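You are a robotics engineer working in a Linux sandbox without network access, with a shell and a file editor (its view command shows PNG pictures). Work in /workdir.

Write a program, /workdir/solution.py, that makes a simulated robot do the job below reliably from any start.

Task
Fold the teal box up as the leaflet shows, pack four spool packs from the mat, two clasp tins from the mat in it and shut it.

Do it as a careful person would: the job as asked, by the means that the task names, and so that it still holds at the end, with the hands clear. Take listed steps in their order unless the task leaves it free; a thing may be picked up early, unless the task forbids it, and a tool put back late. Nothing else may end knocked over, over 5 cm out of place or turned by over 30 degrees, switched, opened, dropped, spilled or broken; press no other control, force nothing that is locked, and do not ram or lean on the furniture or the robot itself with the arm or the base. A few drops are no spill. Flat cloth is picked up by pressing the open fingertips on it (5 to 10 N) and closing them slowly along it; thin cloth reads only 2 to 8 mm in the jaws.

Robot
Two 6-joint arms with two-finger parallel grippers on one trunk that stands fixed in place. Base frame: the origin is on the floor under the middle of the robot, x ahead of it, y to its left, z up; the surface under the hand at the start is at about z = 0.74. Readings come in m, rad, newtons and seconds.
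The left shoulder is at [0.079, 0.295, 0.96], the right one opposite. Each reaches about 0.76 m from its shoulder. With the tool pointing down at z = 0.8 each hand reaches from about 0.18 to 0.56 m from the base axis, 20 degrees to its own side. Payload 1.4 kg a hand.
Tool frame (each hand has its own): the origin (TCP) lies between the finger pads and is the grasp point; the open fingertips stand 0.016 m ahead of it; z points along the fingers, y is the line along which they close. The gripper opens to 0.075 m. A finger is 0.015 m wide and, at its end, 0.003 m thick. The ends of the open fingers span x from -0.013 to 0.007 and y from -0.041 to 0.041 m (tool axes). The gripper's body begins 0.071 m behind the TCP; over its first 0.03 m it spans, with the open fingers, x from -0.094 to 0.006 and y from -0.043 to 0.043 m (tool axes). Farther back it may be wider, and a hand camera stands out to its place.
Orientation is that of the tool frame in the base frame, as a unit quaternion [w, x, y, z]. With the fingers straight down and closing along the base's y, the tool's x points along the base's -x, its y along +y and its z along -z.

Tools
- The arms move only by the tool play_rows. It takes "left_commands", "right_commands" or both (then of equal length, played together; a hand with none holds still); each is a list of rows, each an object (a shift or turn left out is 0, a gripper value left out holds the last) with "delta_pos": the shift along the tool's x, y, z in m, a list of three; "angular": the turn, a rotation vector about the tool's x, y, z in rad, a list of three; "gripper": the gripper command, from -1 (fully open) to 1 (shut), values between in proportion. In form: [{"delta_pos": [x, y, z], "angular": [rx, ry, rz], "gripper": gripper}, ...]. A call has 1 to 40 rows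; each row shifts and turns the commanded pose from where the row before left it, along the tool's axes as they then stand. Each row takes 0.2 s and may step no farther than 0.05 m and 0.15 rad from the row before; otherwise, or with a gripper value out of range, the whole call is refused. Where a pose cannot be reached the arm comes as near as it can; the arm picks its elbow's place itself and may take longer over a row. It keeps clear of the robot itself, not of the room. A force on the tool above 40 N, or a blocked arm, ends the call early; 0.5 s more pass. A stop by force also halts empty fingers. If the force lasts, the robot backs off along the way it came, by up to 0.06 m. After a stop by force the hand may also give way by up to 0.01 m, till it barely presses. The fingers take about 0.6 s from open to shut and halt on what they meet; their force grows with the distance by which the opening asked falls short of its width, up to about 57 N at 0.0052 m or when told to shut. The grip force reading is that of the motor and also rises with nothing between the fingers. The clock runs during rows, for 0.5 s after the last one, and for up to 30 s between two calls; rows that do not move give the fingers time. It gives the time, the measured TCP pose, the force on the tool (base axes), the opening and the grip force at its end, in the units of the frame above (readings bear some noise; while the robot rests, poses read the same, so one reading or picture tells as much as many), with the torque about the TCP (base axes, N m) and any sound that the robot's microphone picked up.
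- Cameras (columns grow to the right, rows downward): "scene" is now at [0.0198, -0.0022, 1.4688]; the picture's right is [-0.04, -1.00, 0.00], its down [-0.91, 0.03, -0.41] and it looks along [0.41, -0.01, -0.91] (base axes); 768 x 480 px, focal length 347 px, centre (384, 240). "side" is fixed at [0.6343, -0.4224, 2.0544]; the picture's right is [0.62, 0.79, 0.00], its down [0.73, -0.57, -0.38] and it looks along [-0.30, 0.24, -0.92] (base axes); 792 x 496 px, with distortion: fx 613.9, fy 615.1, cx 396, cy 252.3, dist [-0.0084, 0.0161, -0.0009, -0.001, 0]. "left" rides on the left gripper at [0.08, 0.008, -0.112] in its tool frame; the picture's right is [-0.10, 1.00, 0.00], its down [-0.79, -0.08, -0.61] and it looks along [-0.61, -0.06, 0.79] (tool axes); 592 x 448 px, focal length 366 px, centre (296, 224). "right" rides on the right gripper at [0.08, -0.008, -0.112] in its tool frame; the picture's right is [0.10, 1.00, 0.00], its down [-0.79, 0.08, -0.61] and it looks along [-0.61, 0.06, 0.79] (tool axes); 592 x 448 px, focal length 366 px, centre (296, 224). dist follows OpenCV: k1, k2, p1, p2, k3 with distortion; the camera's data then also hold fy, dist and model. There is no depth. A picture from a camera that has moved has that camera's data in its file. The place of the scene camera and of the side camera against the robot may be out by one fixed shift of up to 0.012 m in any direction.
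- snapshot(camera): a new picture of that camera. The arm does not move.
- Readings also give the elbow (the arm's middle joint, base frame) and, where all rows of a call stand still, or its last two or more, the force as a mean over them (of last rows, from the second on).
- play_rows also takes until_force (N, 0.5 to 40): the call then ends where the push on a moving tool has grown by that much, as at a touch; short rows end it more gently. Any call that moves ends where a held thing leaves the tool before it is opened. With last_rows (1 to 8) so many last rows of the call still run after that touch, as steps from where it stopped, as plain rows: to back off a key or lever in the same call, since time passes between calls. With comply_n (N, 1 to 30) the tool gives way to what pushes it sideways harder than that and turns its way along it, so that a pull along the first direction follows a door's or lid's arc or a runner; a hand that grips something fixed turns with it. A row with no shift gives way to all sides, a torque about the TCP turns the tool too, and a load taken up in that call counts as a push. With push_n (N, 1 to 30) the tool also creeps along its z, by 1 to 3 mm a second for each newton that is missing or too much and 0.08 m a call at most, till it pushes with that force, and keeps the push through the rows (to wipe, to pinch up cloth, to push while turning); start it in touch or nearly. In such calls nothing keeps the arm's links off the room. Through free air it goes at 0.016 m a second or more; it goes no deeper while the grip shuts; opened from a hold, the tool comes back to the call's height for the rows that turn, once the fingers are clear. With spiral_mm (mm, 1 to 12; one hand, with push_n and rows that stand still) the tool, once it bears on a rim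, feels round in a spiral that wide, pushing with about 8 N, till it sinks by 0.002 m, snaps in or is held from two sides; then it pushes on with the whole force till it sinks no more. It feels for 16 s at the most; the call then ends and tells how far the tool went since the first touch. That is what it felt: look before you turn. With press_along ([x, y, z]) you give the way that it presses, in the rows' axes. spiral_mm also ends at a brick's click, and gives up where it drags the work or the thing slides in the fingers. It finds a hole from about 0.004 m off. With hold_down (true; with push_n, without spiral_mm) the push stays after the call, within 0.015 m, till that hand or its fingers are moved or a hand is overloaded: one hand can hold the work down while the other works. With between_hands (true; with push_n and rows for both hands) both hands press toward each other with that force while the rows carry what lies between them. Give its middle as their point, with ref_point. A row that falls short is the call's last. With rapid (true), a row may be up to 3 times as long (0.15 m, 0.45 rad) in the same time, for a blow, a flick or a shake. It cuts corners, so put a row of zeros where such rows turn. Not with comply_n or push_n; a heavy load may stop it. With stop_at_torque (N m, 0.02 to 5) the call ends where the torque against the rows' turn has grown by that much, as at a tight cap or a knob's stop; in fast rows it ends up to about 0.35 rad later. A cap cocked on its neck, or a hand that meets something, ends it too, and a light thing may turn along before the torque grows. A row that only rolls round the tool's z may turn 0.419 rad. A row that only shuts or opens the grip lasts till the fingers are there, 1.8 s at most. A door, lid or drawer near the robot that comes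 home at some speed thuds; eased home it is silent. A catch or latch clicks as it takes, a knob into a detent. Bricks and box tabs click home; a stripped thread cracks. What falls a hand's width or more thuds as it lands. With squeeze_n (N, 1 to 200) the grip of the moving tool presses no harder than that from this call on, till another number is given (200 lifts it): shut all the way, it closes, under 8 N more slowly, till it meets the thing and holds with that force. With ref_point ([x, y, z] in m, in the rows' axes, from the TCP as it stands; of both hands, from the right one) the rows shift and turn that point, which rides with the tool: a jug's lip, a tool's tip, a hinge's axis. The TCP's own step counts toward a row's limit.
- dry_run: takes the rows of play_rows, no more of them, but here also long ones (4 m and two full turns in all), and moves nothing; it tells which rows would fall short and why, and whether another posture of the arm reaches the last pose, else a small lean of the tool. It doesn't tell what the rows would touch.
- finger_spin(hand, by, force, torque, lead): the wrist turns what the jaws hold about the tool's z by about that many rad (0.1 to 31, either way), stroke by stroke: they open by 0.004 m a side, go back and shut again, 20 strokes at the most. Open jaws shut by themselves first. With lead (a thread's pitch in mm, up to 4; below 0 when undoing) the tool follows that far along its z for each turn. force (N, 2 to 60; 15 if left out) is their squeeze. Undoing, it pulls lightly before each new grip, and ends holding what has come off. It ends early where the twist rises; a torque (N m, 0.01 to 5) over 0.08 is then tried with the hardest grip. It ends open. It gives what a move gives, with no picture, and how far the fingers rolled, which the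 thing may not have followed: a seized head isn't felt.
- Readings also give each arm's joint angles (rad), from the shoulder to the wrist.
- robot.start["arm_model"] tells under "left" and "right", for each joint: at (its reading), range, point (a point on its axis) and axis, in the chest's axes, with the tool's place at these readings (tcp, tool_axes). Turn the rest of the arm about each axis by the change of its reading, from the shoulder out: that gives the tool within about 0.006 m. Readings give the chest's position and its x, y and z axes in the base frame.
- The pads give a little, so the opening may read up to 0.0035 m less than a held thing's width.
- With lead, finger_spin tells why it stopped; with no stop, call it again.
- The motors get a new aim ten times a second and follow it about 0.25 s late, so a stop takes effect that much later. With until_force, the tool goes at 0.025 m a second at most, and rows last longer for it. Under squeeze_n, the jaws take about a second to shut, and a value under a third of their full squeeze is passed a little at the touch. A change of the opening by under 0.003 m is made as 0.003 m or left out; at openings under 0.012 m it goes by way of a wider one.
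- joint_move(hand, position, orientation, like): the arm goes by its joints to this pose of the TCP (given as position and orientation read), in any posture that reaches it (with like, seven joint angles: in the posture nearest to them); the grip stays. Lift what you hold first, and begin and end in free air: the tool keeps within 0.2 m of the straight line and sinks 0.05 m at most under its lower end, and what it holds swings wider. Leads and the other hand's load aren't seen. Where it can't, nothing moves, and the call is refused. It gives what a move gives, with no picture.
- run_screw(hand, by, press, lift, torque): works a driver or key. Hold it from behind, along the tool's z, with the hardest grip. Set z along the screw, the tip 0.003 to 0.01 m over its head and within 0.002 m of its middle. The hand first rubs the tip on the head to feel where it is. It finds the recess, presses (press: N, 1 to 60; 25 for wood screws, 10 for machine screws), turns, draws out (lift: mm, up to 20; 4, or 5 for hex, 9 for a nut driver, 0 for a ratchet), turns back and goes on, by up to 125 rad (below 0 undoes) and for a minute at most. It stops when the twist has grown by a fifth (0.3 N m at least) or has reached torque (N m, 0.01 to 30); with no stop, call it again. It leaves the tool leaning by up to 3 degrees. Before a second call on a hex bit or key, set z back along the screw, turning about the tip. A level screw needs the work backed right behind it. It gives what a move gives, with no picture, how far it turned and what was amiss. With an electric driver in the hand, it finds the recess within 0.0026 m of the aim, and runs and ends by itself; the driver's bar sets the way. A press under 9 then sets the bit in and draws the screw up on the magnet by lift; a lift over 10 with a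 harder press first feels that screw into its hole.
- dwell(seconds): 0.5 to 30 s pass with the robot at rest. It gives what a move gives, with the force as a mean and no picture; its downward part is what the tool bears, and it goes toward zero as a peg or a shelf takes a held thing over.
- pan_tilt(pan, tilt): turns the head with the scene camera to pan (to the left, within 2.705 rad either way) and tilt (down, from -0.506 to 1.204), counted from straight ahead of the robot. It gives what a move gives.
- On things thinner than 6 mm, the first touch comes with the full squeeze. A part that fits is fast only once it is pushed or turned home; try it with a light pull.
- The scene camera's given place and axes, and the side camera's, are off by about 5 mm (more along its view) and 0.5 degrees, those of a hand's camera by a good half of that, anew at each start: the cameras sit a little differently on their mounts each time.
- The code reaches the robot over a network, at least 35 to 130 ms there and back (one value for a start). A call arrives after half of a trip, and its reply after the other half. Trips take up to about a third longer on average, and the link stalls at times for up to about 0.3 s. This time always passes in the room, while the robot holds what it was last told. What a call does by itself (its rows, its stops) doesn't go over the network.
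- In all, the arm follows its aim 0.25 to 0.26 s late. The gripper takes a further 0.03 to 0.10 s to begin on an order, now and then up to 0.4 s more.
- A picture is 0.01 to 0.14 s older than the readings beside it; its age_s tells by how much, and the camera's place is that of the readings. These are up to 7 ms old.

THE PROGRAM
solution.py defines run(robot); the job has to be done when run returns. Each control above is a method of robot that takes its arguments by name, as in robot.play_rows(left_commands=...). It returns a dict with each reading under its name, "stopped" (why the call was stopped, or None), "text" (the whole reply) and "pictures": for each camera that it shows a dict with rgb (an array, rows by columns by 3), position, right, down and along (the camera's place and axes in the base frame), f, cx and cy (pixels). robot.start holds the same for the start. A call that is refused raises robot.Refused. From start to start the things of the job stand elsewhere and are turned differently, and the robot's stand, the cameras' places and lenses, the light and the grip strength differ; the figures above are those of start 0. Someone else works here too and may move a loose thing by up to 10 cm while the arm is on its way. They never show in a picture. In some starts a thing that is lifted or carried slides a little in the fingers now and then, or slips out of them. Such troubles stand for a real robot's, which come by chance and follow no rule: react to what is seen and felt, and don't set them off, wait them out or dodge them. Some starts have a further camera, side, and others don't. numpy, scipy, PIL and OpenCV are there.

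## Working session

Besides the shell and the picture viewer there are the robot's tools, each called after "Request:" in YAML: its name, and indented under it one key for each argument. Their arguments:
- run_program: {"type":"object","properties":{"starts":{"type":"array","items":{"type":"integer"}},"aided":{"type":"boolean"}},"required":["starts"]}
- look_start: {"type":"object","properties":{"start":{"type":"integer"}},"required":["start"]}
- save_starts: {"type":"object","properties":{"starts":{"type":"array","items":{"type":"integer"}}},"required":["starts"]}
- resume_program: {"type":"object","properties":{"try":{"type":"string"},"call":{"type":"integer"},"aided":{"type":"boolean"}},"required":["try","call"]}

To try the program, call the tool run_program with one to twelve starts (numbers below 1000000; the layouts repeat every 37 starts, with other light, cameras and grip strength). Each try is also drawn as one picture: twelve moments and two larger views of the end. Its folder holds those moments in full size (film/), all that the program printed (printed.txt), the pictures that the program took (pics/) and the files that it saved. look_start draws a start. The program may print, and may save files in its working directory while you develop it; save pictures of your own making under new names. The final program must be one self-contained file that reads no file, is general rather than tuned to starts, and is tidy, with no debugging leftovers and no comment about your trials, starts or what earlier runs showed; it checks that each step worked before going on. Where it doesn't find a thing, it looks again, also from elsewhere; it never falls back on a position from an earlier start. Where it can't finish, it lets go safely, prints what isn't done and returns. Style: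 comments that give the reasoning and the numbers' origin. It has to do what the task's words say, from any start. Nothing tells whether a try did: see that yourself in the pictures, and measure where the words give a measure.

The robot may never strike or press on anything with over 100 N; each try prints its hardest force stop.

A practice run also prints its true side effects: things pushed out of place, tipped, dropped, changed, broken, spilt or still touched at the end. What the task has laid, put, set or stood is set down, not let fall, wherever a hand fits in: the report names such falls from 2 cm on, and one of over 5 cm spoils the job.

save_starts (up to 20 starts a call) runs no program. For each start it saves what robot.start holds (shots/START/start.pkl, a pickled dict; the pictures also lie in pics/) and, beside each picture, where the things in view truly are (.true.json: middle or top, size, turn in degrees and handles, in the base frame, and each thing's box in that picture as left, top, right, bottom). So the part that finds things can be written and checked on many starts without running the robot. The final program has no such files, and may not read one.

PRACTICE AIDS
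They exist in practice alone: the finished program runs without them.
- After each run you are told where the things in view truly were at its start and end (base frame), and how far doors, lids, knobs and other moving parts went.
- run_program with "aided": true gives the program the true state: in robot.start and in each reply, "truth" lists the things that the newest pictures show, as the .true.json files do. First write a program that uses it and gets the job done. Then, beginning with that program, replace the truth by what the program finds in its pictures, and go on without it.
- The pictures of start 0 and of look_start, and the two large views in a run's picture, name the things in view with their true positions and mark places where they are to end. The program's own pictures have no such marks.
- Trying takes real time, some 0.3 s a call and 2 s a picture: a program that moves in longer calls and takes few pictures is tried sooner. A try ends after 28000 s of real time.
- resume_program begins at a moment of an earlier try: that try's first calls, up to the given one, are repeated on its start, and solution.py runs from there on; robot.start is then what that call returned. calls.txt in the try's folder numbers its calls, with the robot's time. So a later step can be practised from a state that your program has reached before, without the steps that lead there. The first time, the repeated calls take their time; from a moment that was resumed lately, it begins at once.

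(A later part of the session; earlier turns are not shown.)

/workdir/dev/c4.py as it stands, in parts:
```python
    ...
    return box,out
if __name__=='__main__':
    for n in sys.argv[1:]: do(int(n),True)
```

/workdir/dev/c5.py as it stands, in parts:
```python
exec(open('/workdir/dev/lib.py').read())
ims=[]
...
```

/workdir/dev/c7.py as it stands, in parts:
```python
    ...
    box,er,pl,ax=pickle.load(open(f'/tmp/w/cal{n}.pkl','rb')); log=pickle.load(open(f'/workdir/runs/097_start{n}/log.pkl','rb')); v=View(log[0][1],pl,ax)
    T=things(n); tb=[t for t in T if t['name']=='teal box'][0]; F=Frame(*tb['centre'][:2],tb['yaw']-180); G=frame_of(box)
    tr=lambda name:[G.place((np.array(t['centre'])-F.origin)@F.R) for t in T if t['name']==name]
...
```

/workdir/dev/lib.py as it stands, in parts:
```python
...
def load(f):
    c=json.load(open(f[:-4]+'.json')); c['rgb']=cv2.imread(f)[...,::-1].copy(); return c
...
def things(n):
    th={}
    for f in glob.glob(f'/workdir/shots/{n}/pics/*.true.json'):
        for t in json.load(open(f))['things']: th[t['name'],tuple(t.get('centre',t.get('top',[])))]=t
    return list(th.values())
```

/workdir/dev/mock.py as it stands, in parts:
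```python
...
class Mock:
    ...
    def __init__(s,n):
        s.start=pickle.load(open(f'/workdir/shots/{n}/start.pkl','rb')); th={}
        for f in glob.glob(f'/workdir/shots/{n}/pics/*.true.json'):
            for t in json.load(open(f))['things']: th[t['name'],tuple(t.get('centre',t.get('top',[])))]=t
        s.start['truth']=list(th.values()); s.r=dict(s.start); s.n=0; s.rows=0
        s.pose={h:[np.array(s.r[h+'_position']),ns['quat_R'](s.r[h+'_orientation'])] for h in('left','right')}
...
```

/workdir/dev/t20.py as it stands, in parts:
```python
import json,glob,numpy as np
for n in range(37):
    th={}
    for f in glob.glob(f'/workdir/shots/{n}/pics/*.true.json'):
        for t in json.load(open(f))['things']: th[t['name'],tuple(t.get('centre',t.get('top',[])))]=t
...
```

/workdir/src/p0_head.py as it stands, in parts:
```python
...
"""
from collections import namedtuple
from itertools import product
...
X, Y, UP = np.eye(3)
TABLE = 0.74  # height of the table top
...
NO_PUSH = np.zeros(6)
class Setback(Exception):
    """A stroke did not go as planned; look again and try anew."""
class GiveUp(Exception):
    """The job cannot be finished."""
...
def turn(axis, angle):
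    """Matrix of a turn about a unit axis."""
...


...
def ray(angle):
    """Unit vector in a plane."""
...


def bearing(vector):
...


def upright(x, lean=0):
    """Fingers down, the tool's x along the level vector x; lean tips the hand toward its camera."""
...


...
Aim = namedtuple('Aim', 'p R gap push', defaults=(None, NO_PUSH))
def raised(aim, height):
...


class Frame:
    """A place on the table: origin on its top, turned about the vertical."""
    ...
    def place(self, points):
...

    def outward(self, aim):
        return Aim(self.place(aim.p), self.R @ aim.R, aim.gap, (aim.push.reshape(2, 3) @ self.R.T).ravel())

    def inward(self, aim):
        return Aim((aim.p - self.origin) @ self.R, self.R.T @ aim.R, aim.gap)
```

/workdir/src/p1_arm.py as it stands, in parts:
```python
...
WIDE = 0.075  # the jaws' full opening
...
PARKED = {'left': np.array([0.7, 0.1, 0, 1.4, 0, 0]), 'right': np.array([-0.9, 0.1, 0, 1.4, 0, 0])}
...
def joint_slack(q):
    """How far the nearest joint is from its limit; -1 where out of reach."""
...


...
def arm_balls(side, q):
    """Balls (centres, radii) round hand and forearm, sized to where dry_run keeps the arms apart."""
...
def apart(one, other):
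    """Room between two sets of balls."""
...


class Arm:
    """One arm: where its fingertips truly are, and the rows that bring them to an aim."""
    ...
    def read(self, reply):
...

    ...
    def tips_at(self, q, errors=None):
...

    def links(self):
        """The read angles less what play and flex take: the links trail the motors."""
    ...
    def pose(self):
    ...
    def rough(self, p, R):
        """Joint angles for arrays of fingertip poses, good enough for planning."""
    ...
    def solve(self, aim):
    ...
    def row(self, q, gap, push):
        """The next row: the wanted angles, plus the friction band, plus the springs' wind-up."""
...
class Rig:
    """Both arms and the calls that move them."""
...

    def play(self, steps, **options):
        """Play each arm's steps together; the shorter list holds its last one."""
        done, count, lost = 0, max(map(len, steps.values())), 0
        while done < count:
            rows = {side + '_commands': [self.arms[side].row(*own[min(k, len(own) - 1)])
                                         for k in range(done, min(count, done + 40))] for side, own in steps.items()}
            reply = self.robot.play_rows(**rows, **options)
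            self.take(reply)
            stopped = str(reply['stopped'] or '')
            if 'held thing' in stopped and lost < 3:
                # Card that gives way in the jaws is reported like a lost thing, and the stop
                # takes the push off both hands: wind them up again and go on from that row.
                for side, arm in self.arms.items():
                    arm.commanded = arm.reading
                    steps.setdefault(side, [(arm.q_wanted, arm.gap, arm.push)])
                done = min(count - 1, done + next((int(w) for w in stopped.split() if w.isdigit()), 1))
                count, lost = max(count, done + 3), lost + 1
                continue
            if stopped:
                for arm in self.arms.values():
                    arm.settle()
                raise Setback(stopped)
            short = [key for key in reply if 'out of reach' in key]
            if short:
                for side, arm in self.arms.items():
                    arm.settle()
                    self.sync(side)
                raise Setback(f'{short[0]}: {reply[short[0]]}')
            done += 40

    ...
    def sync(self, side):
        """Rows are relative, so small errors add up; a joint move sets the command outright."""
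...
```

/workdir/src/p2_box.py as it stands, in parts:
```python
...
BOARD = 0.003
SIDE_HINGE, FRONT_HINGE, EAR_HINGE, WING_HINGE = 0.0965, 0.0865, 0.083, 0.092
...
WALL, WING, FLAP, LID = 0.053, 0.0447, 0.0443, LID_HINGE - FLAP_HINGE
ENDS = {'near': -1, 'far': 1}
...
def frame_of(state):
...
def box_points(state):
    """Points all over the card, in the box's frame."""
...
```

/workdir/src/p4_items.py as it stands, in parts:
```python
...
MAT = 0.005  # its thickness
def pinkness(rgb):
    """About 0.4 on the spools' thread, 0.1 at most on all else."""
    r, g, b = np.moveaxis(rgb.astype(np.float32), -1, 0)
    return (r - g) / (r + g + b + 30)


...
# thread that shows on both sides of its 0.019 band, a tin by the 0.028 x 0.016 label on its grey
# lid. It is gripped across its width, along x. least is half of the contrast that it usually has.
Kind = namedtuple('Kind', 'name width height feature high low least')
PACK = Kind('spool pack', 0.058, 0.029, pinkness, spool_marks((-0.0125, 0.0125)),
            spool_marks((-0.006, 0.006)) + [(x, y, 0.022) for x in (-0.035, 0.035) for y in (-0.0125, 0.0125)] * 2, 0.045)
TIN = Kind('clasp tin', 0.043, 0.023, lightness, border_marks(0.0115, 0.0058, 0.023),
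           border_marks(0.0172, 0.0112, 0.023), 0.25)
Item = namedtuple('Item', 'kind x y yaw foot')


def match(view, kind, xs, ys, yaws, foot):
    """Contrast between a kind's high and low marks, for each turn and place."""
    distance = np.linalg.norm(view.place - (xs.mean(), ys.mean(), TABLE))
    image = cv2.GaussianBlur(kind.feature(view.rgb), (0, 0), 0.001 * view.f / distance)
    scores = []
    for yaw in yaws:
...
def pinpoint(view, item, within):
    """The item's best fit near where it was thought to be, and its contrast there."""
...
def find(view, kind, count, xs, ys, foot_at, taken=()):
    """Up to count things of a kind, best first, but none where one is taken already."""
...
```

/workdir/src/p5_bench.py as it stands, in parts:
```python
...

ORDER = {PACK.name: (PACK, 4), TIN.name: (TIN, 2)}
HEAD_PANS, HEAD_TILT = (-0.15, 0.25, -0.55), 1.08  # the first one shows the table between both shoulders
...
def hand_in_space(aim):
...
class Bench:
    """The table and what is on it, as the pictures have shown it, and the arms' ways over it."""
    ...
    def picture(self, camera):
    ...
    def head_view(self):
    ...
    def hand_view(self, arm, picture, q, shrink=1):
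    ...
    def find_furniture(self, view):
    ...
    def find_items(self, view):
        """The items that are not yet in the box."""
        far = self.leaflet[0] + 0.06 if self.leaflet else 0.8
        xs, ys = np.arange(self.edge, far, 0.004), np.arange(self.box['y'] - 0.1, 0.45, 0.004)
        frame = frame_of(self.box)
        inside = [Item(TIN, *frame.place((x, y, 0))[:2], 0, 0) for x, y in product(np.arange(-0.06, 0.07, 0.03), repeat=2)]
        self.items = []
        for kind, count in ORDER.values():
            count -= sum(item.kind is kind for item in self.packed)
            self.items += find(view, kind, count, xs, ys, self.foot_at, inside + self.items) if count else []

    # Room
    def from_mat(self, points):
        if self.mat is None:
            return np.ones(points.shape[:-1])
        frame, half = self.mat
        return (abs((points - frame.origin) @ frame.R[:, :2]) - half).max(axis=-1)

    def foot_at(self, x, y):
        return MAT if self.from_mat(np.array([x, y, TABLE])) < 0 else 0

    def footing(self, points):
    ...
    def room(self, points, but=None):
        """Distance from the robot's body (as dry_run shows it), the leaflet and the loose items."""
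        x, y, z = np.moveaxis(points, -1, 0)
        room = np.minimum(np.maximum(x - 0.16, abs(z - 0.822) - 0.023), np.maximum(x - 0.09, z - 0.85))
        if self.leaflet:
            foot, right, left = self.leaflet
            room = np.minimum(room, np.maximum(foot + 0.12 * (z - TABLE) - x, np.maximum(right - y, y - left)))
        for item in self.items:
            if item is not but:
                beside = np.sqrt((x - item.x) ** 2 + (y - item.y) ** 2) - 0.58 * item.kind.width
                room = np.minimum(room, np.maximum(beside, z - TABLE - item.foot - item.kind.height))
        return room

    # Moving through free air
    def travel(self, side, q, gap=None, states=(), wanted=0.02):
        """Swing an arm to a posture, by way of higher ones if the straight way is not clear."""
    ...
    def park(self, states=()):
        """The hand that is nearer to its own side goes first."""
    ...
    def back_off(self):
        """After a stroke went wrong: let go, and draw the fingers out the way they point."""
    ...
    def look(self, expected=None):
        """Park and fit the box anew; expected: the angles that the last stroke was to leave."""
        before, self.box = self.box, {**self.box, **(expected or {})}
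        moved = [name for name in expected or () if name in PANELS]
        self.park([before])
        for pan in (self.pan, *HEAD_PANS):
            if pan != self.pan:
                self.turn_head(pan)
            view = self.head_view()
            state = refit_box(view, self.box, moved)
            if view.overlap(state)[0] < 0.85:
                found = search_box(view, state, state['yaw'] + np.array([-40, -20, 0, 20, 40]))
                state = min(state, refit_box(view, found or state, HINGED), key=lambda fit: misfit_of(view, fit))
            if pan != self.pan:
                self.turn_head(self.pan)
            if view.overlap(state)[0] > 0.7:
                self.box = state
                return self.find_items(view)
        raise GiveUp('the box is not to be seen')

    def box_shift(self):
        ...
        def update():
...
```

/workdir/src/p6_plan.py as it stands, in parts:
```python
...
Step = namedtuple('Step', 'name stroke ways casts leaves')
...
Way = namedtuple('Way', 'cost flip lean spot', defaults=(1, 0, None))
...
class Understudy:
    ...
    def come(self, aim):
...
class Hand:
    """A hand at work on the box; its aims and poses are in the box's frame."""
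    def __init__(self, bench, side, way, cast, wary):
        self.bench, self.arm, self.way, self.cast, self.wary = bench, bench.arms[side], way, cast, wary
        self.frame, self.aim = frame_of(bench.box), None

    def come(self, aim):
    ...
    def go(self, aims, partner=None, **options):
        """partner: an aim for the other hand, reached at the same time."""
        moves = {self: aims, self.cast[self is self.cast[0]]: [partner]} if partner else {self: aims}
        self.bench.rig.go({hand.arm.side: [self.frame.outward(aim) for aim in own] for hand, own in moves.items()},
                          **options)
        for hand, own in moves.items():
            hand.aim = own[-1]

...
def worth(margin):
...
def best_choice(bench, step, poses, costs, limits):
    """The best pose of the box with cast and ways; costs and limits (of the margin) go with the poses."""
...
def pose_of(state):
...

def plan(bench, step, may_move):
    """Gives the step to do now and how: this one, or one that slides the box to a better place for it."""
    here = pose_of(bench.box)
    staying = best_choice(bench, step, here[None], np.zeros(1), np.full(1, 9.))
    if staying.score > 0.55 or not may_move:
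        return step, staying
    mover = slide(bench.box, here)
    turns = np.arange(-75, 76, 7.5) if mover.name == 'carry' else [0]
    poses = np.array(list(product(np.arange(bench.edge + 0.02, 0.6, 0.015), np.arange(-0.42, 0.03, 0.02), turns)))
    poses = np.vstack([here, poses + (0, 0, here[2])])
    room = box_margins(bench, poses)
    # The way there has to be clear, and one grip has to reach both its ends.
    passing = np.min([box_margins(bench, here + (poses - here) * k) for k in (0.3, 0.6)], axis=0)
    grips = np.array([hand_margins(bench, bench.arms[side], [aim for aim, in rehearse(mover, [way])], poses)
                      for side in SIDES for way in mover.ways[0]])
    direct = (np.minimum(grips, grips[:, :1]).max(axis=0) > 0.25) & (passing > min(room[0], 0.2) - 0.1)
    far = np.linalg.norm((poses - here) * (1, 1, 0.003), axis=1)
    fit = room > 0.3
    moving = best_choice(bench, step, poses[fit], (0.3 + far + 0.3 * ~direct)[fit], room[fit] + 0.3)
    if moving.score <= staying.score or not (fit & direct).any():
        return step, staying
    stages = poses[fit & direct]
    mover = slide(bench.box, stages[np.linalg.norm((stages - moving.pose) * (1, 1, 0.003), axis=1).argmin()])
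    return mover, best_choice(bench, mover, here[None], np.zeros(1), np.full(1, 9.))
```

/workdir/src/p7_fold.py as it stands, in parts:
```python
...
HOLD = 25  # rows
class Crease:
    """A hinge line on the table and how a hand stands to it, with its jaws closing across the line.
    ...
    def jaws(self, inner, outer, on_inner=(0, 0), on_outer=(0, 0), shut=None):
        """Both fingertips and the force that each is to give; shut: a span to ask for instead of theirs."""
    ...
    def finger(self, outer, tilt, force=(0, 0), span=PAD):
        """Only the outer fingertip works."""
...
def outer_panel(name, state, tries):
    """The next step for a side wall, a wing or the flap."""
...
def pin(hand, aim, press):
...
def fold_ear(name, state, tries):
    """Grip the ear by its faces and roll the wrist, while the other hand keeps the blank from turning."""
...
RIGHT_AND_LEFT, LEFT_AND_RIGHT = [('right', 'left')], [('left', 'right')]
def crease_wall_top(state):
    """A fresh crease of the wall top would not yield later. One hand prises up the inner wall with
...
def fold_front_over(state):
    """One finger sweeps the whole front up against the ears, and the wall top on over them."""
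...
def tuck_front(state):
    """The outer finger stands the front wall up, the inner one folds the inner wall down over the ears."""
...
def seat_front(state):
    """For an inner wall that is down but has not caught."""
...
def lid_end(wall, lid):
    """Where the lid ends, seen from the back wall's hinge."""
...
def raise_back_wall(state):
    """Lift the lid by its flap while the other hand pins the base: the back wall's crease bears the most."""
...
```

View /workdir/view/a.png

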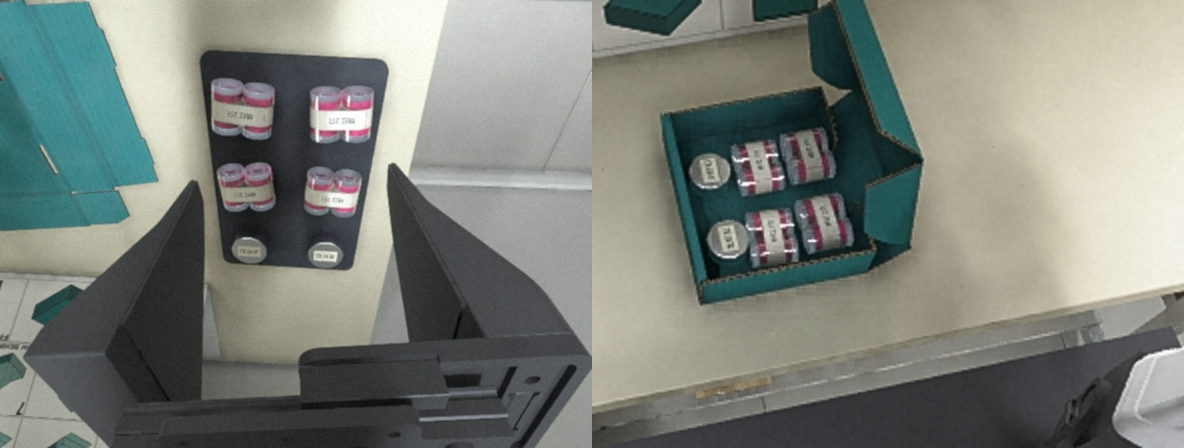

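```bash
cd /workdir; python3 - <<'E'
import re
def sub(f,a,b,n=1):
    s=open(f).read(); assert s.count(a)>=1,(f,a); open(f,'w').write(s.replace(a,b) if n==0 else s.replace(a,b,n))
sub('src/p0_head.py','from collections import namedtuple','from collections import Counter, namedtuple')
# items
sub('src/p4_items.py','''    return (r - g) / (r + g + b + 30)
''','''    return np.maximum(r - g, 0) / (r + g + b + 30)
''')
sub('src/p4_items.py',"""# lid. It is gripped across its width, along x. least is half of the contrast that it usually has.
Kind = namedtuple('Kind', 'name width height feature high low least')
PACK = Kind('spool pack', 0.058, 0.029, pinkness,""","""# round lid. It is gripped across its width, along x. least is half of its usual contrast.
Kind = namedtuple('Kind', 'name width length height rounding feature high low least')
PACK = Kind('spool pack', 0.058, 0.044, 0.029, 0, pinkness,""")
sub('src/p4_items.py',"TIN = Kind('clasp tin', 0.043, 0.023, lightness,","TIN = Kind('clasp tin', 0.043, 0.043, 0.023, 0.0215, lightness,")
sub('src/p4_items.py',"""Item = namedtuple('Item', 'kind x y yaw foot')
""","""Item = namedtuple('Item', 'kind x y yaw foot')


def from_item(item, points):
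    kind, local = item.kind, (points - (item.x, item.y, TABLE + item.foot)) @ turn(UP, item.yaw)
    beyond = np.maximum(abs(local[..., :2]) - (kind.width / 2, kind.length / 2) + kind.rounding, 0)
    return np.maximum(np.hypot(beyond[..., 0], beyond[..., 1]) - kind.rounding, local[..., 2] - kind.height)
""")
sub('src/p5_bench.py',"""        for item in self.items:
            if item is not but:
                beside = np.sqrt((x - item.x) ** 2 + (y - item.y) ** 2) - 0.58 * item.kind.width
                room = np.minimum(room, np.maximum(beside, z - TABLE - item.foot - item.kind.height))
        return room
""","""        for item in self.items:
            if item is not but:
                room = np.minimum(room, from_item(item, points))
        return room
""")
sub('src/p5_bench.py',"""        frame = frame_of(self.box)
        inside = [Item(TIN, *frame.place((x, y, 0))[:2], 0, 0) for x, y in product(np.arange(-0.06, 0.07, 0.03), repeat=2)]
        self.items = []
        for kind, count in ORDER.values():
            count -= sum(item.kind is kind for item in self.packed)
            self.items += find(view, kind, count, xs, ys, self.foot_at, inside + self.items) if count else []
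""","""        self.items, taken = [], list(map(self.on_table, self.packed))
        for kind, count in ORDER:
            count -= sum(item.kind is kind for item in self.packed)
            self.items += find(view, kind, count, xs, ys, self.foot_at, taken + self.items) if count else []

    def on_table(self, item):
        \"\"\"An item of the box's frame in the base frame.\"\"\"
        x, y, _ = frame_of(self.box).place((item.x, item.y, 0))
        return item._replace(x=x, y=y, yaw=item.yaw + self.box['yaw'])

    def in_box(self, item):
        x, y, _ = frame_of(self.box).local((item.x, item.y, TABLE))
        return item._replace(x=x, y=y, yaw=item.yaw - self.box['yaw'])
""")
sub('src/p5_bench.py',"ORDER = {PACK.name: (PACK, 4), TIN.name: (TIN, 2)}","ORDER = [(PACK, 4), (TIN, 2)]")
sub('src/p5_bench.py',"""        return MAT if self.from_mat(np.array([x, y, TABLE])) < 0 else 0
""","""        point = np.array([x, y, TABLE])
        return MAT if self.from_mat(point) < 0 else BOARD if self.from_base(point) < 0 else 0
""")
sub('src/p5_bench.py',"""    def foot_at(self, x, y):""","""    def from_base(self, points):
        return (abs(frame_of(self.box).local(points)[..., :2]) - (SIDE_HINGE, FRONT_HINGE)).max(axis=-1)

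    def foot_at(self, x, y):""")
sub('src/p5_bench.py',"return (abs((points - frame.origin) @ frame.R[:, :2]) - half).max(axis=-1)","return (abs(frame.local(points)[..., :2]) - half).max(axis=-1)")
sub('src/p5_bench.py',"""                self.box = state
                return self.find_items(view)
""","""                self.box = state
                self.find_items(view)
                return view
""")
sub('src/p0_head.py',"""    def outward(self, aim):""","""    def local(self, points):
        return (points - self.origin) @ self.R

    def outward(self, aim):""")
sub('src/p0_head.py',"return Aim((aim.p - self.origin) @ self.R, self.R.T","return Aim(self.local(aim.p), self.R.T")
sub('src/p1_arm.py','''    def play(self, steps, **options):''','''    def play(self, steps, carrying=False, **options):''')
sub('src/p1_arm.py',"if 'held thing' in stopped and lost < 3:","if 'held thing' in stopped and lost < 3 and not carrying:")
E
cat >> src/p7_fold.py <<'E'


def shut_lid(state, packed):
    """One finger sweeps the lid over from behind and then backs the box. The other hand keeps the box
    from sliding till the lid leans over it, then leads the flap inside and presses the lid down."""
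    start = state['back wall'] + state['lid']
    rest = min(packed, key=lambda item: (item.kind is not PACK, abs(item.y) > 0.03, item.x))

    def stroke(hand, helper):
        back = Crease((-0.01, -FRONT_HINGE), (0, -1), LID, hand.way)
        front = Crease((0, FRONT_HINGE), (0, 1), LID, helper.way)

        def behind(angle, force, off=0):
            """angle: of the lid, from where it lay flat. The back wall yields first, up to its stop."""
            wall, slope = min(90, angle - max(0, angle - 50) * 0.2), np.interp(angle, (35, 90, 150), (65, 68, 58))
            along, short = max(angle, slope), np.interp(angle, (100, 155), (0.022, 0.06))
            tip = lid_end(wall, angle - wall) - short * ray(along) + (0.005 + off) * ray(along - 90)
            return back.finger(tip, slope - 90, force * ray(angle + 90))

        def backing(out, up, force=0):
            return back.finger(np.array([out, up]), -15, (-force, 0))

        def on_lid(slope, short, off=0):
            """slope: of the lid, above level."""
            return (-2 * FRONT_HINGE, WALL + 0.002) + (LID - short) * ray(slope) + (0.002 + off) * ray(slope + 90)

        def on_flap(slope, flap, radius, force, press=1, off=0):
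            outer = on_lid(slope, 0, -0.002) + radius * ray(slope - flap) + (0.002 + off) * ray(slope - flap + 90)
            return front.jaws(on_lid(slope, 0.016, off), outer, press * ray(slope - 90), force * ray(slope - flap - 90))

        def pressing(slope, force):
            return front.jaws(on_lid(slope, 0.016), on_lid(slope, 0.016) + 0.05 * ray(-13), (0, -force))

        trim = np.zeros(3)

        def lead(aim, backed=None, gain=0.5):
            helper.go([aim._replace(p=aim.p + trim)], partner=None if backed is None else backing(0.006, 0.035, backed),
                      speed=0.007, closing=0.006)
            trim[:] = np.clip(trim + gain * (aim.p - helper.pose().p), -0.012, 0.012)

        if start < 115:
            top = Crease((rest.x, rest.y + 0.008), (0, 1), LID, helper.way)
            pin(helper, top.finger(np.array([0, rest.foot + rest.kind.height]), -40), 9)
        hand.come(behind(start + 8, 0, 0.09))
        hand.go([behind(start, 0, 0.03), behind(start, 0)])
        hand.go([behind(angle, 1.5 if angle < 100 else 2.5) for angle in np.arange(130, start - 6, -5)[::-1]]
                or [hand.aim])
        if start < 115:
            aim = helper.aim._replace(push=NO_PUSH)
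            helper.go([aim._replace(p=aim.p + shift) for shift in ((0, 0, 0), (0, 0.045, 0.035), (0, 0.15, 0.06))],
                      speed=0.02)
        hand.go([behind(angle, 2.5) for angle in (134, 138, 143)])
        near = on_flap(32, 68, 0.028, 0, 0, 0.012)
        helper.come(near._replace(p=near.p + (0, 0.03, 0.03)))
        lead(near)
        lead(on_flap(31, 70, 0.028, 0, 0.7))
        hand.go([Aim(hand.aim.p + (0, -0.02, 0.025), hand.aim.R), backing(0.03, 0.09), backing(0.02, 0.035),
                 backing(0.007, 0.035)])
        # The flap's edge clears the inner wall only from 98 degrees on; past 115 it would stay bent too far.
        for slope, flap, radius, force in ((29, 85, 0.028, 1.5), (26, 100, 0.028, 3), (22, 108, 0.028, 4),
                                           (18, 108, 0.028, 4), (14, 106, 0.025, 4), (11, 102, 0.02, 3)):
            lead(on_flap(slope, flap, radius, force), 0.7 * force)
        lead(pressing(10, 1.5), 2)
        for slope, force in ((6, 2), (2, 3), (0, 5), (0, 8)):
            lead(pressing(slope, force), 3, 0.3)
        helper.go([helper.aim] * HOLD)
        aim = helper.aim._replace(push=NO_PUSH)
        helper.go([aim, raised(aim, 0.04)], speed=0.004)
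        hand.go([backing(0.03, 0.035), backing(0.04, 0.12)], speed=0.008)

    sweeps = [Way(0, 1, 22), Way(0.05, 1, 10), Way(0.05, 1, 32)]
    return Step('lid', stroke, [sweeps, [Way(0, -1, 13), Way(0.05, -1, 3), Way(0.05, -1, 25)]], RIGHT_AND_LEFT,
                {'back wall': 89, 'lid': 92, 'flap': 87})
E
cat > src/p8_pack.py <<'E'


# -------------------------------------------------------------------- packing

# Three rows on the base, from the back. The fingers fit beside each place, the wings and the flap pass
# outside them. The rows are close, so a pack is lowered a little ahead of its place and shoved back.
PLACES = [Item(kind, x, y, 0, BOARD) for kind, y in ((PACK, -0.057), (PACK, -0.01), (TIN, 0.042)) for x in (0.04, -0.04)]
SHOVE = {PACK.name: 0.008, TIN.name: 0}
OVER_ITEMS, OVER_WALLS = 0.046, 0.069  # heights of a carried item's foot: 0.012 over what it passes
LEANS = (0, 8, 16, 24, 32, 40, 47)

# heading: where the hand's camera points. The lean is the same all the way, so the item stays level.
Stance = namedtuple('Stance', 'margin item heading')
Transfer = namedtuple('Transfer', 'score side lean start end')


def grip_on(item, heading, lean, gap, height=0):
    R = upright(np.r_[ray(heading), 0], lean)
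    return Aim(np.array([item.x, item.y, TABLE + item.foot + 0.007 + height]) + R[:, 2] * (0.007, 0.007, 0), R, gap)


def ahead_of(bench, item):
    """Where an item that is to lie here gets lowered."""
    if item.foot != BOARD:
        return item
    x, y = ray(bench.box['yaw'] + 90) * SHOVE[item.kind.name]
    return item._replace(x=item.x + x, y=item.y + y)


def carry_aims(bench, lean, start, end):
    """As low as may be, so that an item that slips does not fall far."""
    swing, goal, aims = (end.heading - start.heading + 180) % 360 - 180, ahead_of(bench, end.item), []
    for k in np.linspace(0, 1, 9):
        x, y = np.add(np.multiply(start.item[1:3], 1 - k), np.multiply(goal[1:3], k))
        height = OVER_WALLS if bench.from_base(np.array([x, y, TABLE])) < 0.08 else OVER_ITEMS
        aims.append(grip_on(goal._replace(x=x, y=y, foot=0), start.heading + swing * k, lean, 0, height))
    return aims


class Packer:
    """Finds out, for the table as it is now, how an item can get into the box."""

    def __init__(self, bench):
        self.bench = bench
        self.card = cKDTree(frame_of(bench.box).place(box_points(bench.box)))
        self.stowed = list(map(bench.on_table, bench.packed))

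    def margin(self, side, aims, held):
        reach = joint_slack(self.bench.arms[side].rough(*map(np.array, list(zip(*aims))[:2]))).min() / 0.12
        if reach <= 0:
            return reach
        centres, radii = (np.concatenate(part) for part in zip(*map(hand_in_space, aims)))
        # The fingers are meant to come close to the base and to the table; the rest of the hand is not.
        high = centres[:, 2] > TABLE + 0.022
        room = np.min([self.bench.room(centres, held), np.where(high, self.card.query(centres)[0], 1),
                       np.where(radii > 0.012, centres[:, 2] - TABLE - MAT, 1)]
                      + [from_item(item, centres) for item in self.stowed], axis=0)
        return min(reach, ((room - radii).min() + 0.002) / 0.008)

    def stances(self, side, lean, item, held):
        """The two best ways for a hand to stand to an item, or to the place where it is to lie."""
        free = item.kind is TIN and (item is held or item.foot != BOARD)
        gap, found = min(WIDE, item.kind.width + (0.02 if item is held else 0.008)), []
        for heading in item.yaw + (np.arange(0, 360, 20) if free else np.array([90, -90])):
            aims = [grip_on(item, heading, lean, gap, height) for height in (0, 0.075)]
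            found.append(Stance(self.margin(side, aims, held), item, heading))
        return sorted((stance for stance in found if stance.margin > 0), key=lambda stance: -stance.margin)[:2]

    def transfer(self, item, goals, held=None):
        """The best way to take an item to one of these places, or None."""
        options = [Transfer(worth(min(start.margin, end.margin)) - lean / 200, side, lean, start, end)
                   for side, lean in product(SIDES, LEANS) for start in self.stances(side, lean, item, held or item)
                   for goal in goals for end in self.stances(side, lean, goal, held or item)]
        for option in sorted(options, key=lambda option: -option.score):
            aims = [aim._replace(gap=item.kind.width) for aim in carry_aims(self.bench, *option[2:])]
            if self.margin(option.side, aims, held or item) > 0.1:
                return option
        return None

    def places_for(self, item):
        """The free places in the hindmost row that is not full, if that row is for its kind."""
        free = [place for place in PLACES
                if all(np.hypot(place.x - other.x, place.y - other.y) > 0.03 for other in self.bench.packed)]
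        own = [place for place in free if place.kind is item.kind]
        return [self.bench.on_table(place) for place in own if place.y == own[0].y]

    def stopover(self, item):
        """A transfer to a free spot from which one of the hands can take the item on into the box."""
        bench = self.bench
        spots = np.array([(x, y, TABLE) for x, y in product(np.arange(0.28, 0.6, 0.02), np.arange(-0.2, 0.26, 0.02))])
        low = spots + UP * 0.01
        clear = np.min([bench.room(low, item) - 0.055, self.card.query(low)[0] - 0.07, bench.from_base(spots) - 0.07,
                        spots[:, 0] - bench.edge - 0.04, abs(bench.from_mat(spots)) - 0.025], axis=0) > 0
        for x, y, _ in sorted(spots[clear], key=lambda spot: np.hypot(spot[0] - 0.25, spot[1]))[:24:3]:
            for yaw in (90, 60, 120)[:1 if item.kind is TIN else 3]:
                there = item._replace(x=x, y=y, yaw=yaw, foot=bench.foot_at(x, y))
                first = self.transfer(item, [there])
                if first and self.transfer(there, self.places_for(item), item):
                    return first
        return None

    def next_transfer(self):
        """Packs before tins, as they lie behind them; the easiest first."""
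        for kind, _ in ORDER:
            items = sorted((item for item in self.bench.items if item.kind is kind), key=lambda item: item.x)
            direct = [option for item in items for option in [self.transfer(item, self.places_for(item))] if option]
            best = max(direct, key=lambda option: option.score, default=None)
            if best and best.score > 0.2:
                return best
            for item in items:
                option = self.stopover(item)
                if option:
                    return option
            if best:
                return best
        return None


def move_item(bench, transfer):
    _, side, lean, start, end = transfer
    arm, kind = bench.arms[side], start.item.kind

    def go(aims, **options):
        bench.rig.go({side: aims}, **options)

    def lower(item, heading, gap, **options):
        """Gives the item shifted by what the hand was found to be off, just above the others."""
        go([grip_on(item, heading, lean, gap, 0.036)], speed=0.01, **options)
        miss = 0.7 * (arm.pose().p - arm.goal.p)
        item = item._replace(x=item.x - miss[0], y=item.y - miss[1], foot=item.foot - miss[2])
        go([grip_on(item, heading, lean, gap, height) for height in (0.03, 0)], speed=0.006, **options)
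        return item

    def check_grip():
        if abs(arm.opening - kind.width + 0.001) > 0.006:
            raise Setback(f'the {kind.name} is not squarely in the jaws')

    def set_down(stance):
        ahead = ahead_of(bench, stance.item)
        item = lower(ahead, stance.heading, 0, carrying=True)
        item = item._replace(x=item.x + stance.item.x - ahead.x, y=item.y + stance.item.y - ahead.y)
        go([grip_on(item, stance.heading, lean, 0)], speed=0.004, carrying=True)
        arm.gap = arm.opening
        aim = grip_on(item, stance.heading, lean, min(WIDE, arm.opening + 0.009))
        go([aim] * 3 + [raised(aim, 0.075)], speed=0.012, squeeze_n=200)

    over = grip_on(start.item, start.heading, lean, WIDE, 0.04)
    bench.travel(side, arm.solve(over._replace(p=over.p - over.R[:, 2] * 0.04)), WIDE)
    bench.rig.sync(side)
    seen, contrast = pinpoint(bench.hand_view(arm, bench.picture(side), arm.links()), start.item, 0.016)
    if contrast < kind.least:
        raise Setback(f'the {kind.name} is no longer where it was')
    start = start._replace(item=seen, heading=start.heading + (seen.yaw - start.item.yaw) * (kind is PACK))
    go([grip_on(lower(seen, start.heading, min(WIDE, kind.width + 0.02)), start.heading, lean, 0)] * 4,
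       closing=1, squeeze_n=20)
    check_grip()
    try:
        go(carry_aims(bench, lean, start, end), speed=0.018, carrying=True)
        check_grip()
        set_down(end)
    except Setback:
        if arm.opening > 0.02 and arm.gap == 0:  # still held: put it back rather than let it fall
            p, R = arm.pose()[:2]
            here = Stance(0, seen._replace(x=p[0], y=p[1]), bearing(R[:, 0]))
            go(carry_aims(bench, lean, here, start), speed=0.012, carrying=True)
            set_down(start)
        raise
E
cat > src/p9_main.py <<'E'


# -------------------------------------------------------------------- the job

WALLS, WINGS = ([f'{end} {part}' for end in ENDS] for part in ('wall', 'wing'))
EARS = [f'{end} {which} ear' for which in ('front', 'back') for end in ENDS]


def perform(bench, step, choice, wary):
    cast = []
    cast += [Hand(bench, side, way, cast, wary) for side, way in zip(choice.cast, choice.ways)]
    try:
        step.stroke(*cast)
        done = True
    except Setback as setback:
        print(f'{step.name}: {setback}')
        bench.back_off()
        done = False
    bench.look(step.leaves if done or any(hand.worked for hand in cast) else None)
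    return done or any(hand.worked for hand in cast)


def keep_at(bench, due, what):
    """Do the steps that due(state, tries) lists, in any order, till it lists none.

    tries counts for each step how often in a row it has been done to little avail.
    """
    tries, slides, wary = Counter(), 0, True
    for _ in range(40):
        steps = due(bench.box, tries)
        if not steps:
            return
        if max(tries.values(), default=0) > 5:
            break
        step, choice = plan(bench, steps, may_move=slides < 4)
        if choice.cast is None:
            break
        before = bench.box
        wary = perform(bench, step, choice, wary)
        slides = slides + 1 if step not in steps else 0
        if wary and step in steps:
            gained = sum(bench.box.get(name, 0) - before.get(name, 0) for name in step.leaves)
            tries[step.name] = 0 if gained > 8 and before.get(step.name, 0) < 60 else tries[step.name] + 1
    raise GiveUp(what)


def calibrate(bench):
    """Has to be done anew if the blank was moved meanwhile."""
    for arm in bench.arms.values():
        for _ in range(3):
            before = pose_of(bench.box)
            fits = bench.calibrate(arm)
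            bench.look()
            if fits and np.linalg.norm((pose_of(bench.box) - before) * (1, 1, 0.003)) < 0.005:
                break
        else:
            raise GiveUp(f'the {arm.side} arm cannot be calibrated')


def raise_sides(bench):
    """They cannot be bent again once the ears are in, and the front only locks if they stand well."""
    keep_at(bench, lambda state, tries: [outer_panel(name, state, tries[name]) for name in WALLS
                                         if state.get(name, 0) < 85 - 1.5 * tries[name]], 'the side walls are not up')


def fold_ears(bench):
    keep_at(bench, lambda state, tries: [fold_ear(name, state, tries[name]) for name in EARS
                                         if state.get(name, 0) < 82 - 3 * tries[name]], 'the ears are not folded in')


def lock_front(bench):
    def due(state, tries):
        wall, top, inner = (state.get(name, 0) for name in ('front wall', 'wall top', 'inner wall'))
        if wall > 80 and top + inner > 155:
            locked = bench.rig.heard.count('click') >= 2 or tries['tabs'] >= 2
            return [] if locked and wall > 85 and top + inner > 168 else [seat_front(state)]
        if top < 20 and wall < 20:
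            return [crease_wall_top(state)]
        return [tuck_front(state) if top > 45 - 4 * tries['front wall'] else fold_front_over(state)]

    keep_at(bench, due, 'the front wall is not locked')


def crease_lid(bench):
    """The wings and the flap can only be bent while the table backs the lid."""
    keep_at(bench, lambda state, tries: [outer_panel(name, state, tries[name]) for name in WINGS + ['flap']
                                         if state.get(name, 0) < (52 if name == 'flap' else 85 - tries[name])],
            'the wings and the flap are not folded')


def raise_back(bench):
    keep_at(bench, lambda state, tries: [raise_back_wall(state)] if state['back wall'] < 25 else [],
            'the back wall is not up')


def pack(bench):
    for _ in range(30):
        if len(bench.packed) == len(PLACES):
            return
        transfer = Packer(bench).next_transfer()
        if transfer is None:
            break
        try:
            move_item(bench, transfer)
            if transfer.end.item.foot == BOARD:
                bench.packed.append(bench.in_box(transfer.end.item))
        except Setback as setback:
            print(f'{transfer.start.item.kind.name}: {setback}')
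            bench.back_off()
        bench.look()
    raise GiveUp(f'only {len(bench.packed)} of the {len(PLACES)} items are packed')


def shut(bench):
    def due(state, tries):
        down = state['back wall'] > 80 and state['back wall'] + state['lid'] > 174
        return [] if down else [shut_lid(state, bench.packed)]

    keep_at(bench, due, 'the lid is not shut')


STAGES = [Bench.survey, calibrate, raise_sides, fold_ears, lock_front, crease_lid, raise_back, pack, shut]


def run(robot):
    bench = Bench(robot)
    try:
        for stage in STAGES:
            stage(bench)
        print('The box is folded, packed and shut.')
    except (GiveUp, Setback, robot.Refused) as reason:
        bench.back_off()
        print(f'Not done: {reason}.')
E
python3 - <<'E'
def sub(f,a,b):
    s=open(f).read(); assert s.count(a)==1,(f,a); open(f,'w').write(s.replace(a,b))
f='/workdir/src/p6_plan.py'
sub(f,"self.frame, self.aim = frame_of(bench.box), None","self.frame, self.aim, self.worked = frame_of(bench.box), None, False")
sub(f,"""        moves = {self: aims,""","""        self.worked = True
        moves = {self: aims,""")
sub(f,'''def plan(bench, step, may_move):
    """Gives the step to do now and how: this one, or one that slides the box to a better place for it."""
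    here = pose_of(bench.box)
    staying = best_choice(bench, step, here[None], np.zeros(1), np.full(1, 9.))
''','''def plan(bench, steps, may_move):
    """Gives the step to do now and how: one of these, or one that slides the box to a better place for one."""
    here = pose_of(bench.box)
    step, staying = max(((step, best_choice(bench, step, here[None], np.zeros(1), np.full(1, 9.))) for step in steps),
                        key=lambda pair: pair[1].score)
''')
E
cat src/p[0-9]*.py > /tmp/all.py; python3 -m pyflakes /tmp/all.py 2>&1 | head; python3 -c "exec(open('/tmp/all.py').read())"; wc /tmp/all.py
```

```text
python3.13: No module named pyflakes
  2131  13610 106559 /tmp/all.py
```

```bash
cd /workdir; cat > dev/sim.py <<'E'
# planner check: ideal arms, a box that does what each step expects
import sys,os
os.environ['OMP_NUM_THREADS']=os.environ['OPENBLAS_NUM_THREADS']='1'
exec(open('/workdir/dev/lib.py').read()); exec(compile(open('/workdir/src/p9_main.py').read(),'p9_main.py','exec'))
cv2.setNumThreads(1)
class Fake:
    class Refused(Exception): pass
    def __init__(s,n): s.start=pickle.load(open(f'/workdir/shots/{n}/start.pkl','rb'))
S={}
def play(self,steps,carrying=False,**o):
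    n=max(map(len,steps.values())); S['rows']+=n; S['calls']+=(n+39)//40
    for k in range(n):
        for side,own in steps.items(): self.arms[side].row(*own[min(k,len(own)-1)])
        if k%3==0 or k==n-1:
            d=apart(*(arm_balls(s,a.q_sent) for s,a in self.arms.items())); S['arms']=min(S['arms'],d)
            S['slack']=min(S['slack'],*(joint_slack(self.arms[s].q_wanted) for s in steps))
    for side in steps:
        a=self.arms[side]; a.q=a.q_wanted.copy(); a.opening=a.gap
        if o.get('squeeze_n')==20 and a.gap==0: S['held']=S['kind'].width-0.001
        if S.get('held'):
            if a.gap==0: a.opening=S['held']
            else: S['held']=0
    if S['step'] in('inner wall','tabs'): self.heard+='click'
Rig.play=play; Rig.sync=lambda s,side:None; Arm.links=lambda s:s.q
Bench.box_shift=lambda s:0; Bench.picture=lambda s,c:None; Bench.hand_view=lambda s,*a:None
real_pin=pinpoint
def look(s,expected=None):
    before,s.box=s.box,{**s.box,**(expected or {})}; s.park([before])
Bench.look=look
def travel(s,side,q,gap=None,states=(),wanted=0.02,f=Bench.travel):
    swing=s.rig.swing
    def spy(routes,gap=None):
        arm=s.arms[side]; card=cKDTree(frame_of(s.box).place(box_points(s.box))); last=arm.q_wanted; m=1
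        for q in routes[side]:
            for b in np.linspace(last,q,12):
                c,r=hand_in_space(arm.tips_at(b)._replace(gap=max(arm.gap,gap or 0))); m=min(m,(np.minimum(s.room(c),card.query(c)[0])-r).min())
            last=q
        S['free']=min(S['free'],m); swing(routes,gap)
    s.rig.swing=spy; f(s,side,q,gap,states,wanted); s.rig.swing=swing
Bench.travel=travel
def fresh(name): S.update(step=name,arms=1,slack=1,free=1,t=time.process_time())
def report(text):
    bad=S['arms']<0.003 or S['slack']<0.0 or S['free']<0.004
    S['log'].append(f"{'!!' if bad else '  '} {text} arms {S['arms']*1e3:.0f} slack {S['slack']:.2f} free {S['free']*1e3:.0f} plan {S['t']-S['t0']:.1f}s run {time.process_time()-S['t']:.1f}s"); S['t0']=time.process_time()
real_perform=perform
def perform(bench,step,choice,wary):
    fresh(step.name); r=real_perform(bench,step,choice,wary); b=bench.box; S['n'][step.name in('carry','drag')]+=1
    if step.name not in('carry','drag'): S['worst']=min(S['worst'],(round(float(choice.margin),2),step.name))
    report(f"{step.name:14s} m={choice.margin:.2f} s={choice.score:.2f} {'/'.join(f'{c[0]}{w.flip:+d},{w.lean}' for c,w in zip(choice.cast,choice.ways))} box({b['x']*1e3:.0f} {b['y']*1e3:.0f} {b['yaw']:.0f})"); return r
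real_move=move_item
def move_item(bench,t):
    global pinpoint
    fresh('item'); S['kind']=t.start.item.kind; pinpoint=lambda v,item,w:(item,1)
    try: real_move(bench,t)
    finally: pinpoint=real_pin
    bench.items.remove(t.start.item); S['n'][2]+=t.end.item.foot!=BOARD
    if t.end.item.foot!=BOARD: bench.items.append(t.end.item)
    report(f"{t.start.item.kind.name} {t.side} lean {t.lean} s={t.score:.2f} m={t.start.margin:.2f}/{t.end.margin:.2f} ({t.start.item.x*1e3:.0f} {t.start.item.y*1e3:.0f})->({t.end.item.x*1e3:.0f} {t.end.item.y*1e3:.0f}){' relay' if t.end.item.foot!=BOARD else ''}")
def setup(n):
    S.update(rows=0,calls=0,log=[],n=[0,0,0],worst=(9,''),t0=time.process_time()); fresh('')
    b=Bench(Fake(n)); T=things(n); g=lambda k:[t for t in T if t['name']==k]; t=g('teal box')[0]
    for a in b.arms.values(): a.errors=USUAL_ERRORS.copy()
    b.box={'x':t['centre'][0],'y':t['centre'][1],'yaw':t['yaw']%360-180}
    F=pickle.load(open('/workdir/dev/furniture.pkl','rb'))[n]; b.edge,b.leaflet=F[:2]
    m=g('mat')[0]; b.mat=Frame(*m['centre'][:2],m['yaw']),np.array(m['size'][:2])/2+0.002
    b.items=[Item(k,*t['centre'][:2],t['yaw']%180,MAT) for k,_ in ORDER for t in g(k.name)]
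    b.rig.swing({side:[PARKED[side]] for side in SIDES}); return b
def go(n):
    b=setup(n); res='ok'; t0=time.process_time()
    try:
        for st in STAGES[2:]: st(b)
    except (GiveUp,Setback) as e: res='FAIL '+str(e)
    open(f'/tmp/w/sim{n}.txt','w').write('\n'.join(S['log'])+'\n')
    print(n,res,'edge %.3f'%b.edge,'steps,slides,relays',S['n'],'worst',S['worst'],'bad',sum(l[0]=='!' for l in S['log']),'rows',S['rows'],'cpu %.0f'%(time.process_time()-t0),flush=True)
if __name__=='__main__':
    for n in sys.argv[1:]: go(int(n))
E
cat > dev/c9.py <<'E'
exec(open('/workdir/dev/lib.py').read())
class Fake:
    def __init__(s,n): s.start=pickle.load(open(f'/workdir/shots/{n}/start.pkl','rb'))
    def snapshot(s,camera): return s.start
out={}
for n in range(37):
    b=Bench(Fake(n)); T=things(n); g=lambda k:[t for t in T if t['name']==k]; t=g('teal box')[0]; m=g('mat')[0]
    b.box={'x':t['centre'][0],'y':t['centre'][1],'yaw':t['yaw']%360-180}
    v=b.head_view(); b.find_furniture(v); out[n]=b.edge,b.leaflet
    s='-'
    if b.mat:
        F,h=b.mat; yaw=bearing(F.R[:,0])+(90 if h[0]>h[1] else 0)
        s='mat d(%.0f %.0f %.0f) half %s'%(*((F.origin[:2]-m['centre'][:2])*1e3),(yaw-m['yaw']+90)%180-90,(np.sort(h)*1e3).round())
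    print(n,'box %.0f %.0f %.0f'%(b.box['x']*1e3,b.box['y']*1e3,b.box['yaw']),'edge %.0f'%(b.edge*1e3),'leaf',b.leaflet and (np.array(b.leaflet)*1e3).round(),s,len(g('spool pack')+g('clasp tin')))
pickle.dump(out,open('/workdir/dev/furniture.pkl','wb'))
E
python3 dev/c9.py
```

```text
0 box 339 -163 -22 edge 185 leaf [ 554. -412.  126.] mat d(-13 6 0) half [ 89. 144.] 6Traceback (most recent call last):
  File "/workdir/dev/c9.py", line 7, in <module>
    b=Bench(Fake(n)); T=things(n); g=lambda k:[t for t in T if t['name']==k]; t=g('teal box')[0]; m=g('mat')[0]
                                                                                                    ~~~~~~~~^^^
IndexError: list index out of range
```

```bash
cd /workdir; python3 dev/t20.py | head -37
```

```text
0 box (339 -163 -22) mat (352 160 81) leaf - items 6 x 257..446 y 100..220 side
1 box (434 -230 1) mat - leaf - items 6 x 359..545 y 55..169 side
2 box (476 -126 10) mat (507 207 80) leaf - items 6 x 412..602 y 145..268 side
3 box (349 -203 14) mat - leaf - items 6 x 368..551 y 114..222 side
4 box (399 -215 10) mat (413 157 86) leaf - items 6 x 322..503 y 105..210 side
5 box (398 -197 24) mat (385 142 77) leaf - items 6 x 289..481 y 77..207 side
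6 box (430 -85 -23) mat (413 268 -82) leaf - items 6 x 319..506 y 210..327 side
7 box (479 -304 -6) mat - leaf - items 6 x 379..562 y -3..104 side
8 box (472 -91 -12) mat - leaf - items 6 x 425..606 y 180..283 side
9 box (397 -143 7) mat (457 218 89) leaf - items 6 x 368..547 y 169..267 side
10 box (405 -212 7) mat - leaf - items 6 x 316..498 y 126..232 side
11 box (385 -275 -2) mat (356 29 -85) leaf - items 6 x 264..448 y -26..84 side
12 box (422 -184 -21) mat (467 138 -80) leaf - items 6 x 372..563 y 76..200 side
13 box (489 -252 -21) mat (530 118 78) leaf - items 6 x 434..626 y 55..182 side
14 box (458 -199 -6) mat (490 147 88) leaf - items 6 x 400..580 y 96..197 side
15 box (406 -151 1) mat - leaf - items 6 x 359..541 y 151..257 side
16 box (532 -230 -25) mat (512 138 88) leaf - items 6 x 422..601 y 88..187 side
17 box (483 -115 -13) mat (526 206 -90) leaf - items 6 x 438..614 y 159..253 side
18 box (496 -102 -17) mat - leaf - items 6 x 427..621 y 146..278 side
19 box (486 -226 -3) mat - leaf - items 6 x 426..604 y 54..151 side
20 box (482 -147 17) mat (518 211 -80) leaf - items 6 x 423..613 y 149..273 side
21 box (433 -264 -9) mat - leaf - items 6 x 299..481 y 30..136 side
22 box (485 -140 3) mat - leaf - items 6 x 432..628 y 144..288 side
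23 box (429 -212 -30) mat (456 107 71) leaf - items 6 x 358..554 y 34..179 side
24 box (329 -153 15) mat (373 153 88) leaf - items 6 x 284..463 y 103..203 side
25 box (427 -149 -23) mat (399 228 -84) leaf - items 6 x 306..491 y 172..283 side
26 box (488 -292 13) mat (568 59 -82) leaf - items 6 x 475..662 y -1..118 side
27 box (532 -216 -25) mat - leaf - items 6 x 429..618 y 105..227 side
28 box (410 -137 -11) mat - leaf - items 6 x 343..523 y 151..253 side
29 box (528 -120 -12) mat - leaf - items 6 x 462..656 y 135..271 side
30 box (466 -220 10) mat - leaf - items 6 x 381..569 y 38..158 side
31 box (335 -193 -26) mat (361 152 83) leaf - items 6 x 268..454 y 95..209 side
32 box (362 -269 -1) mat (400 115 -90) leaf - items 6 x 312..488 y 67..162 side
33 box (388 -264 7) mat - leaf - items 6 x 366..552 y 62..177 side
34 box (506 -214 -20) mat - leaf - items 6 x 425..606 y 75..179 side
35 box (442 -265 -25) mat - leaf - items 6 x 335..529 y -5..132 side
36 box (367 -198 5) mat (369 181 88) leaf - items 6 x 280..459 y 131..231 side
```

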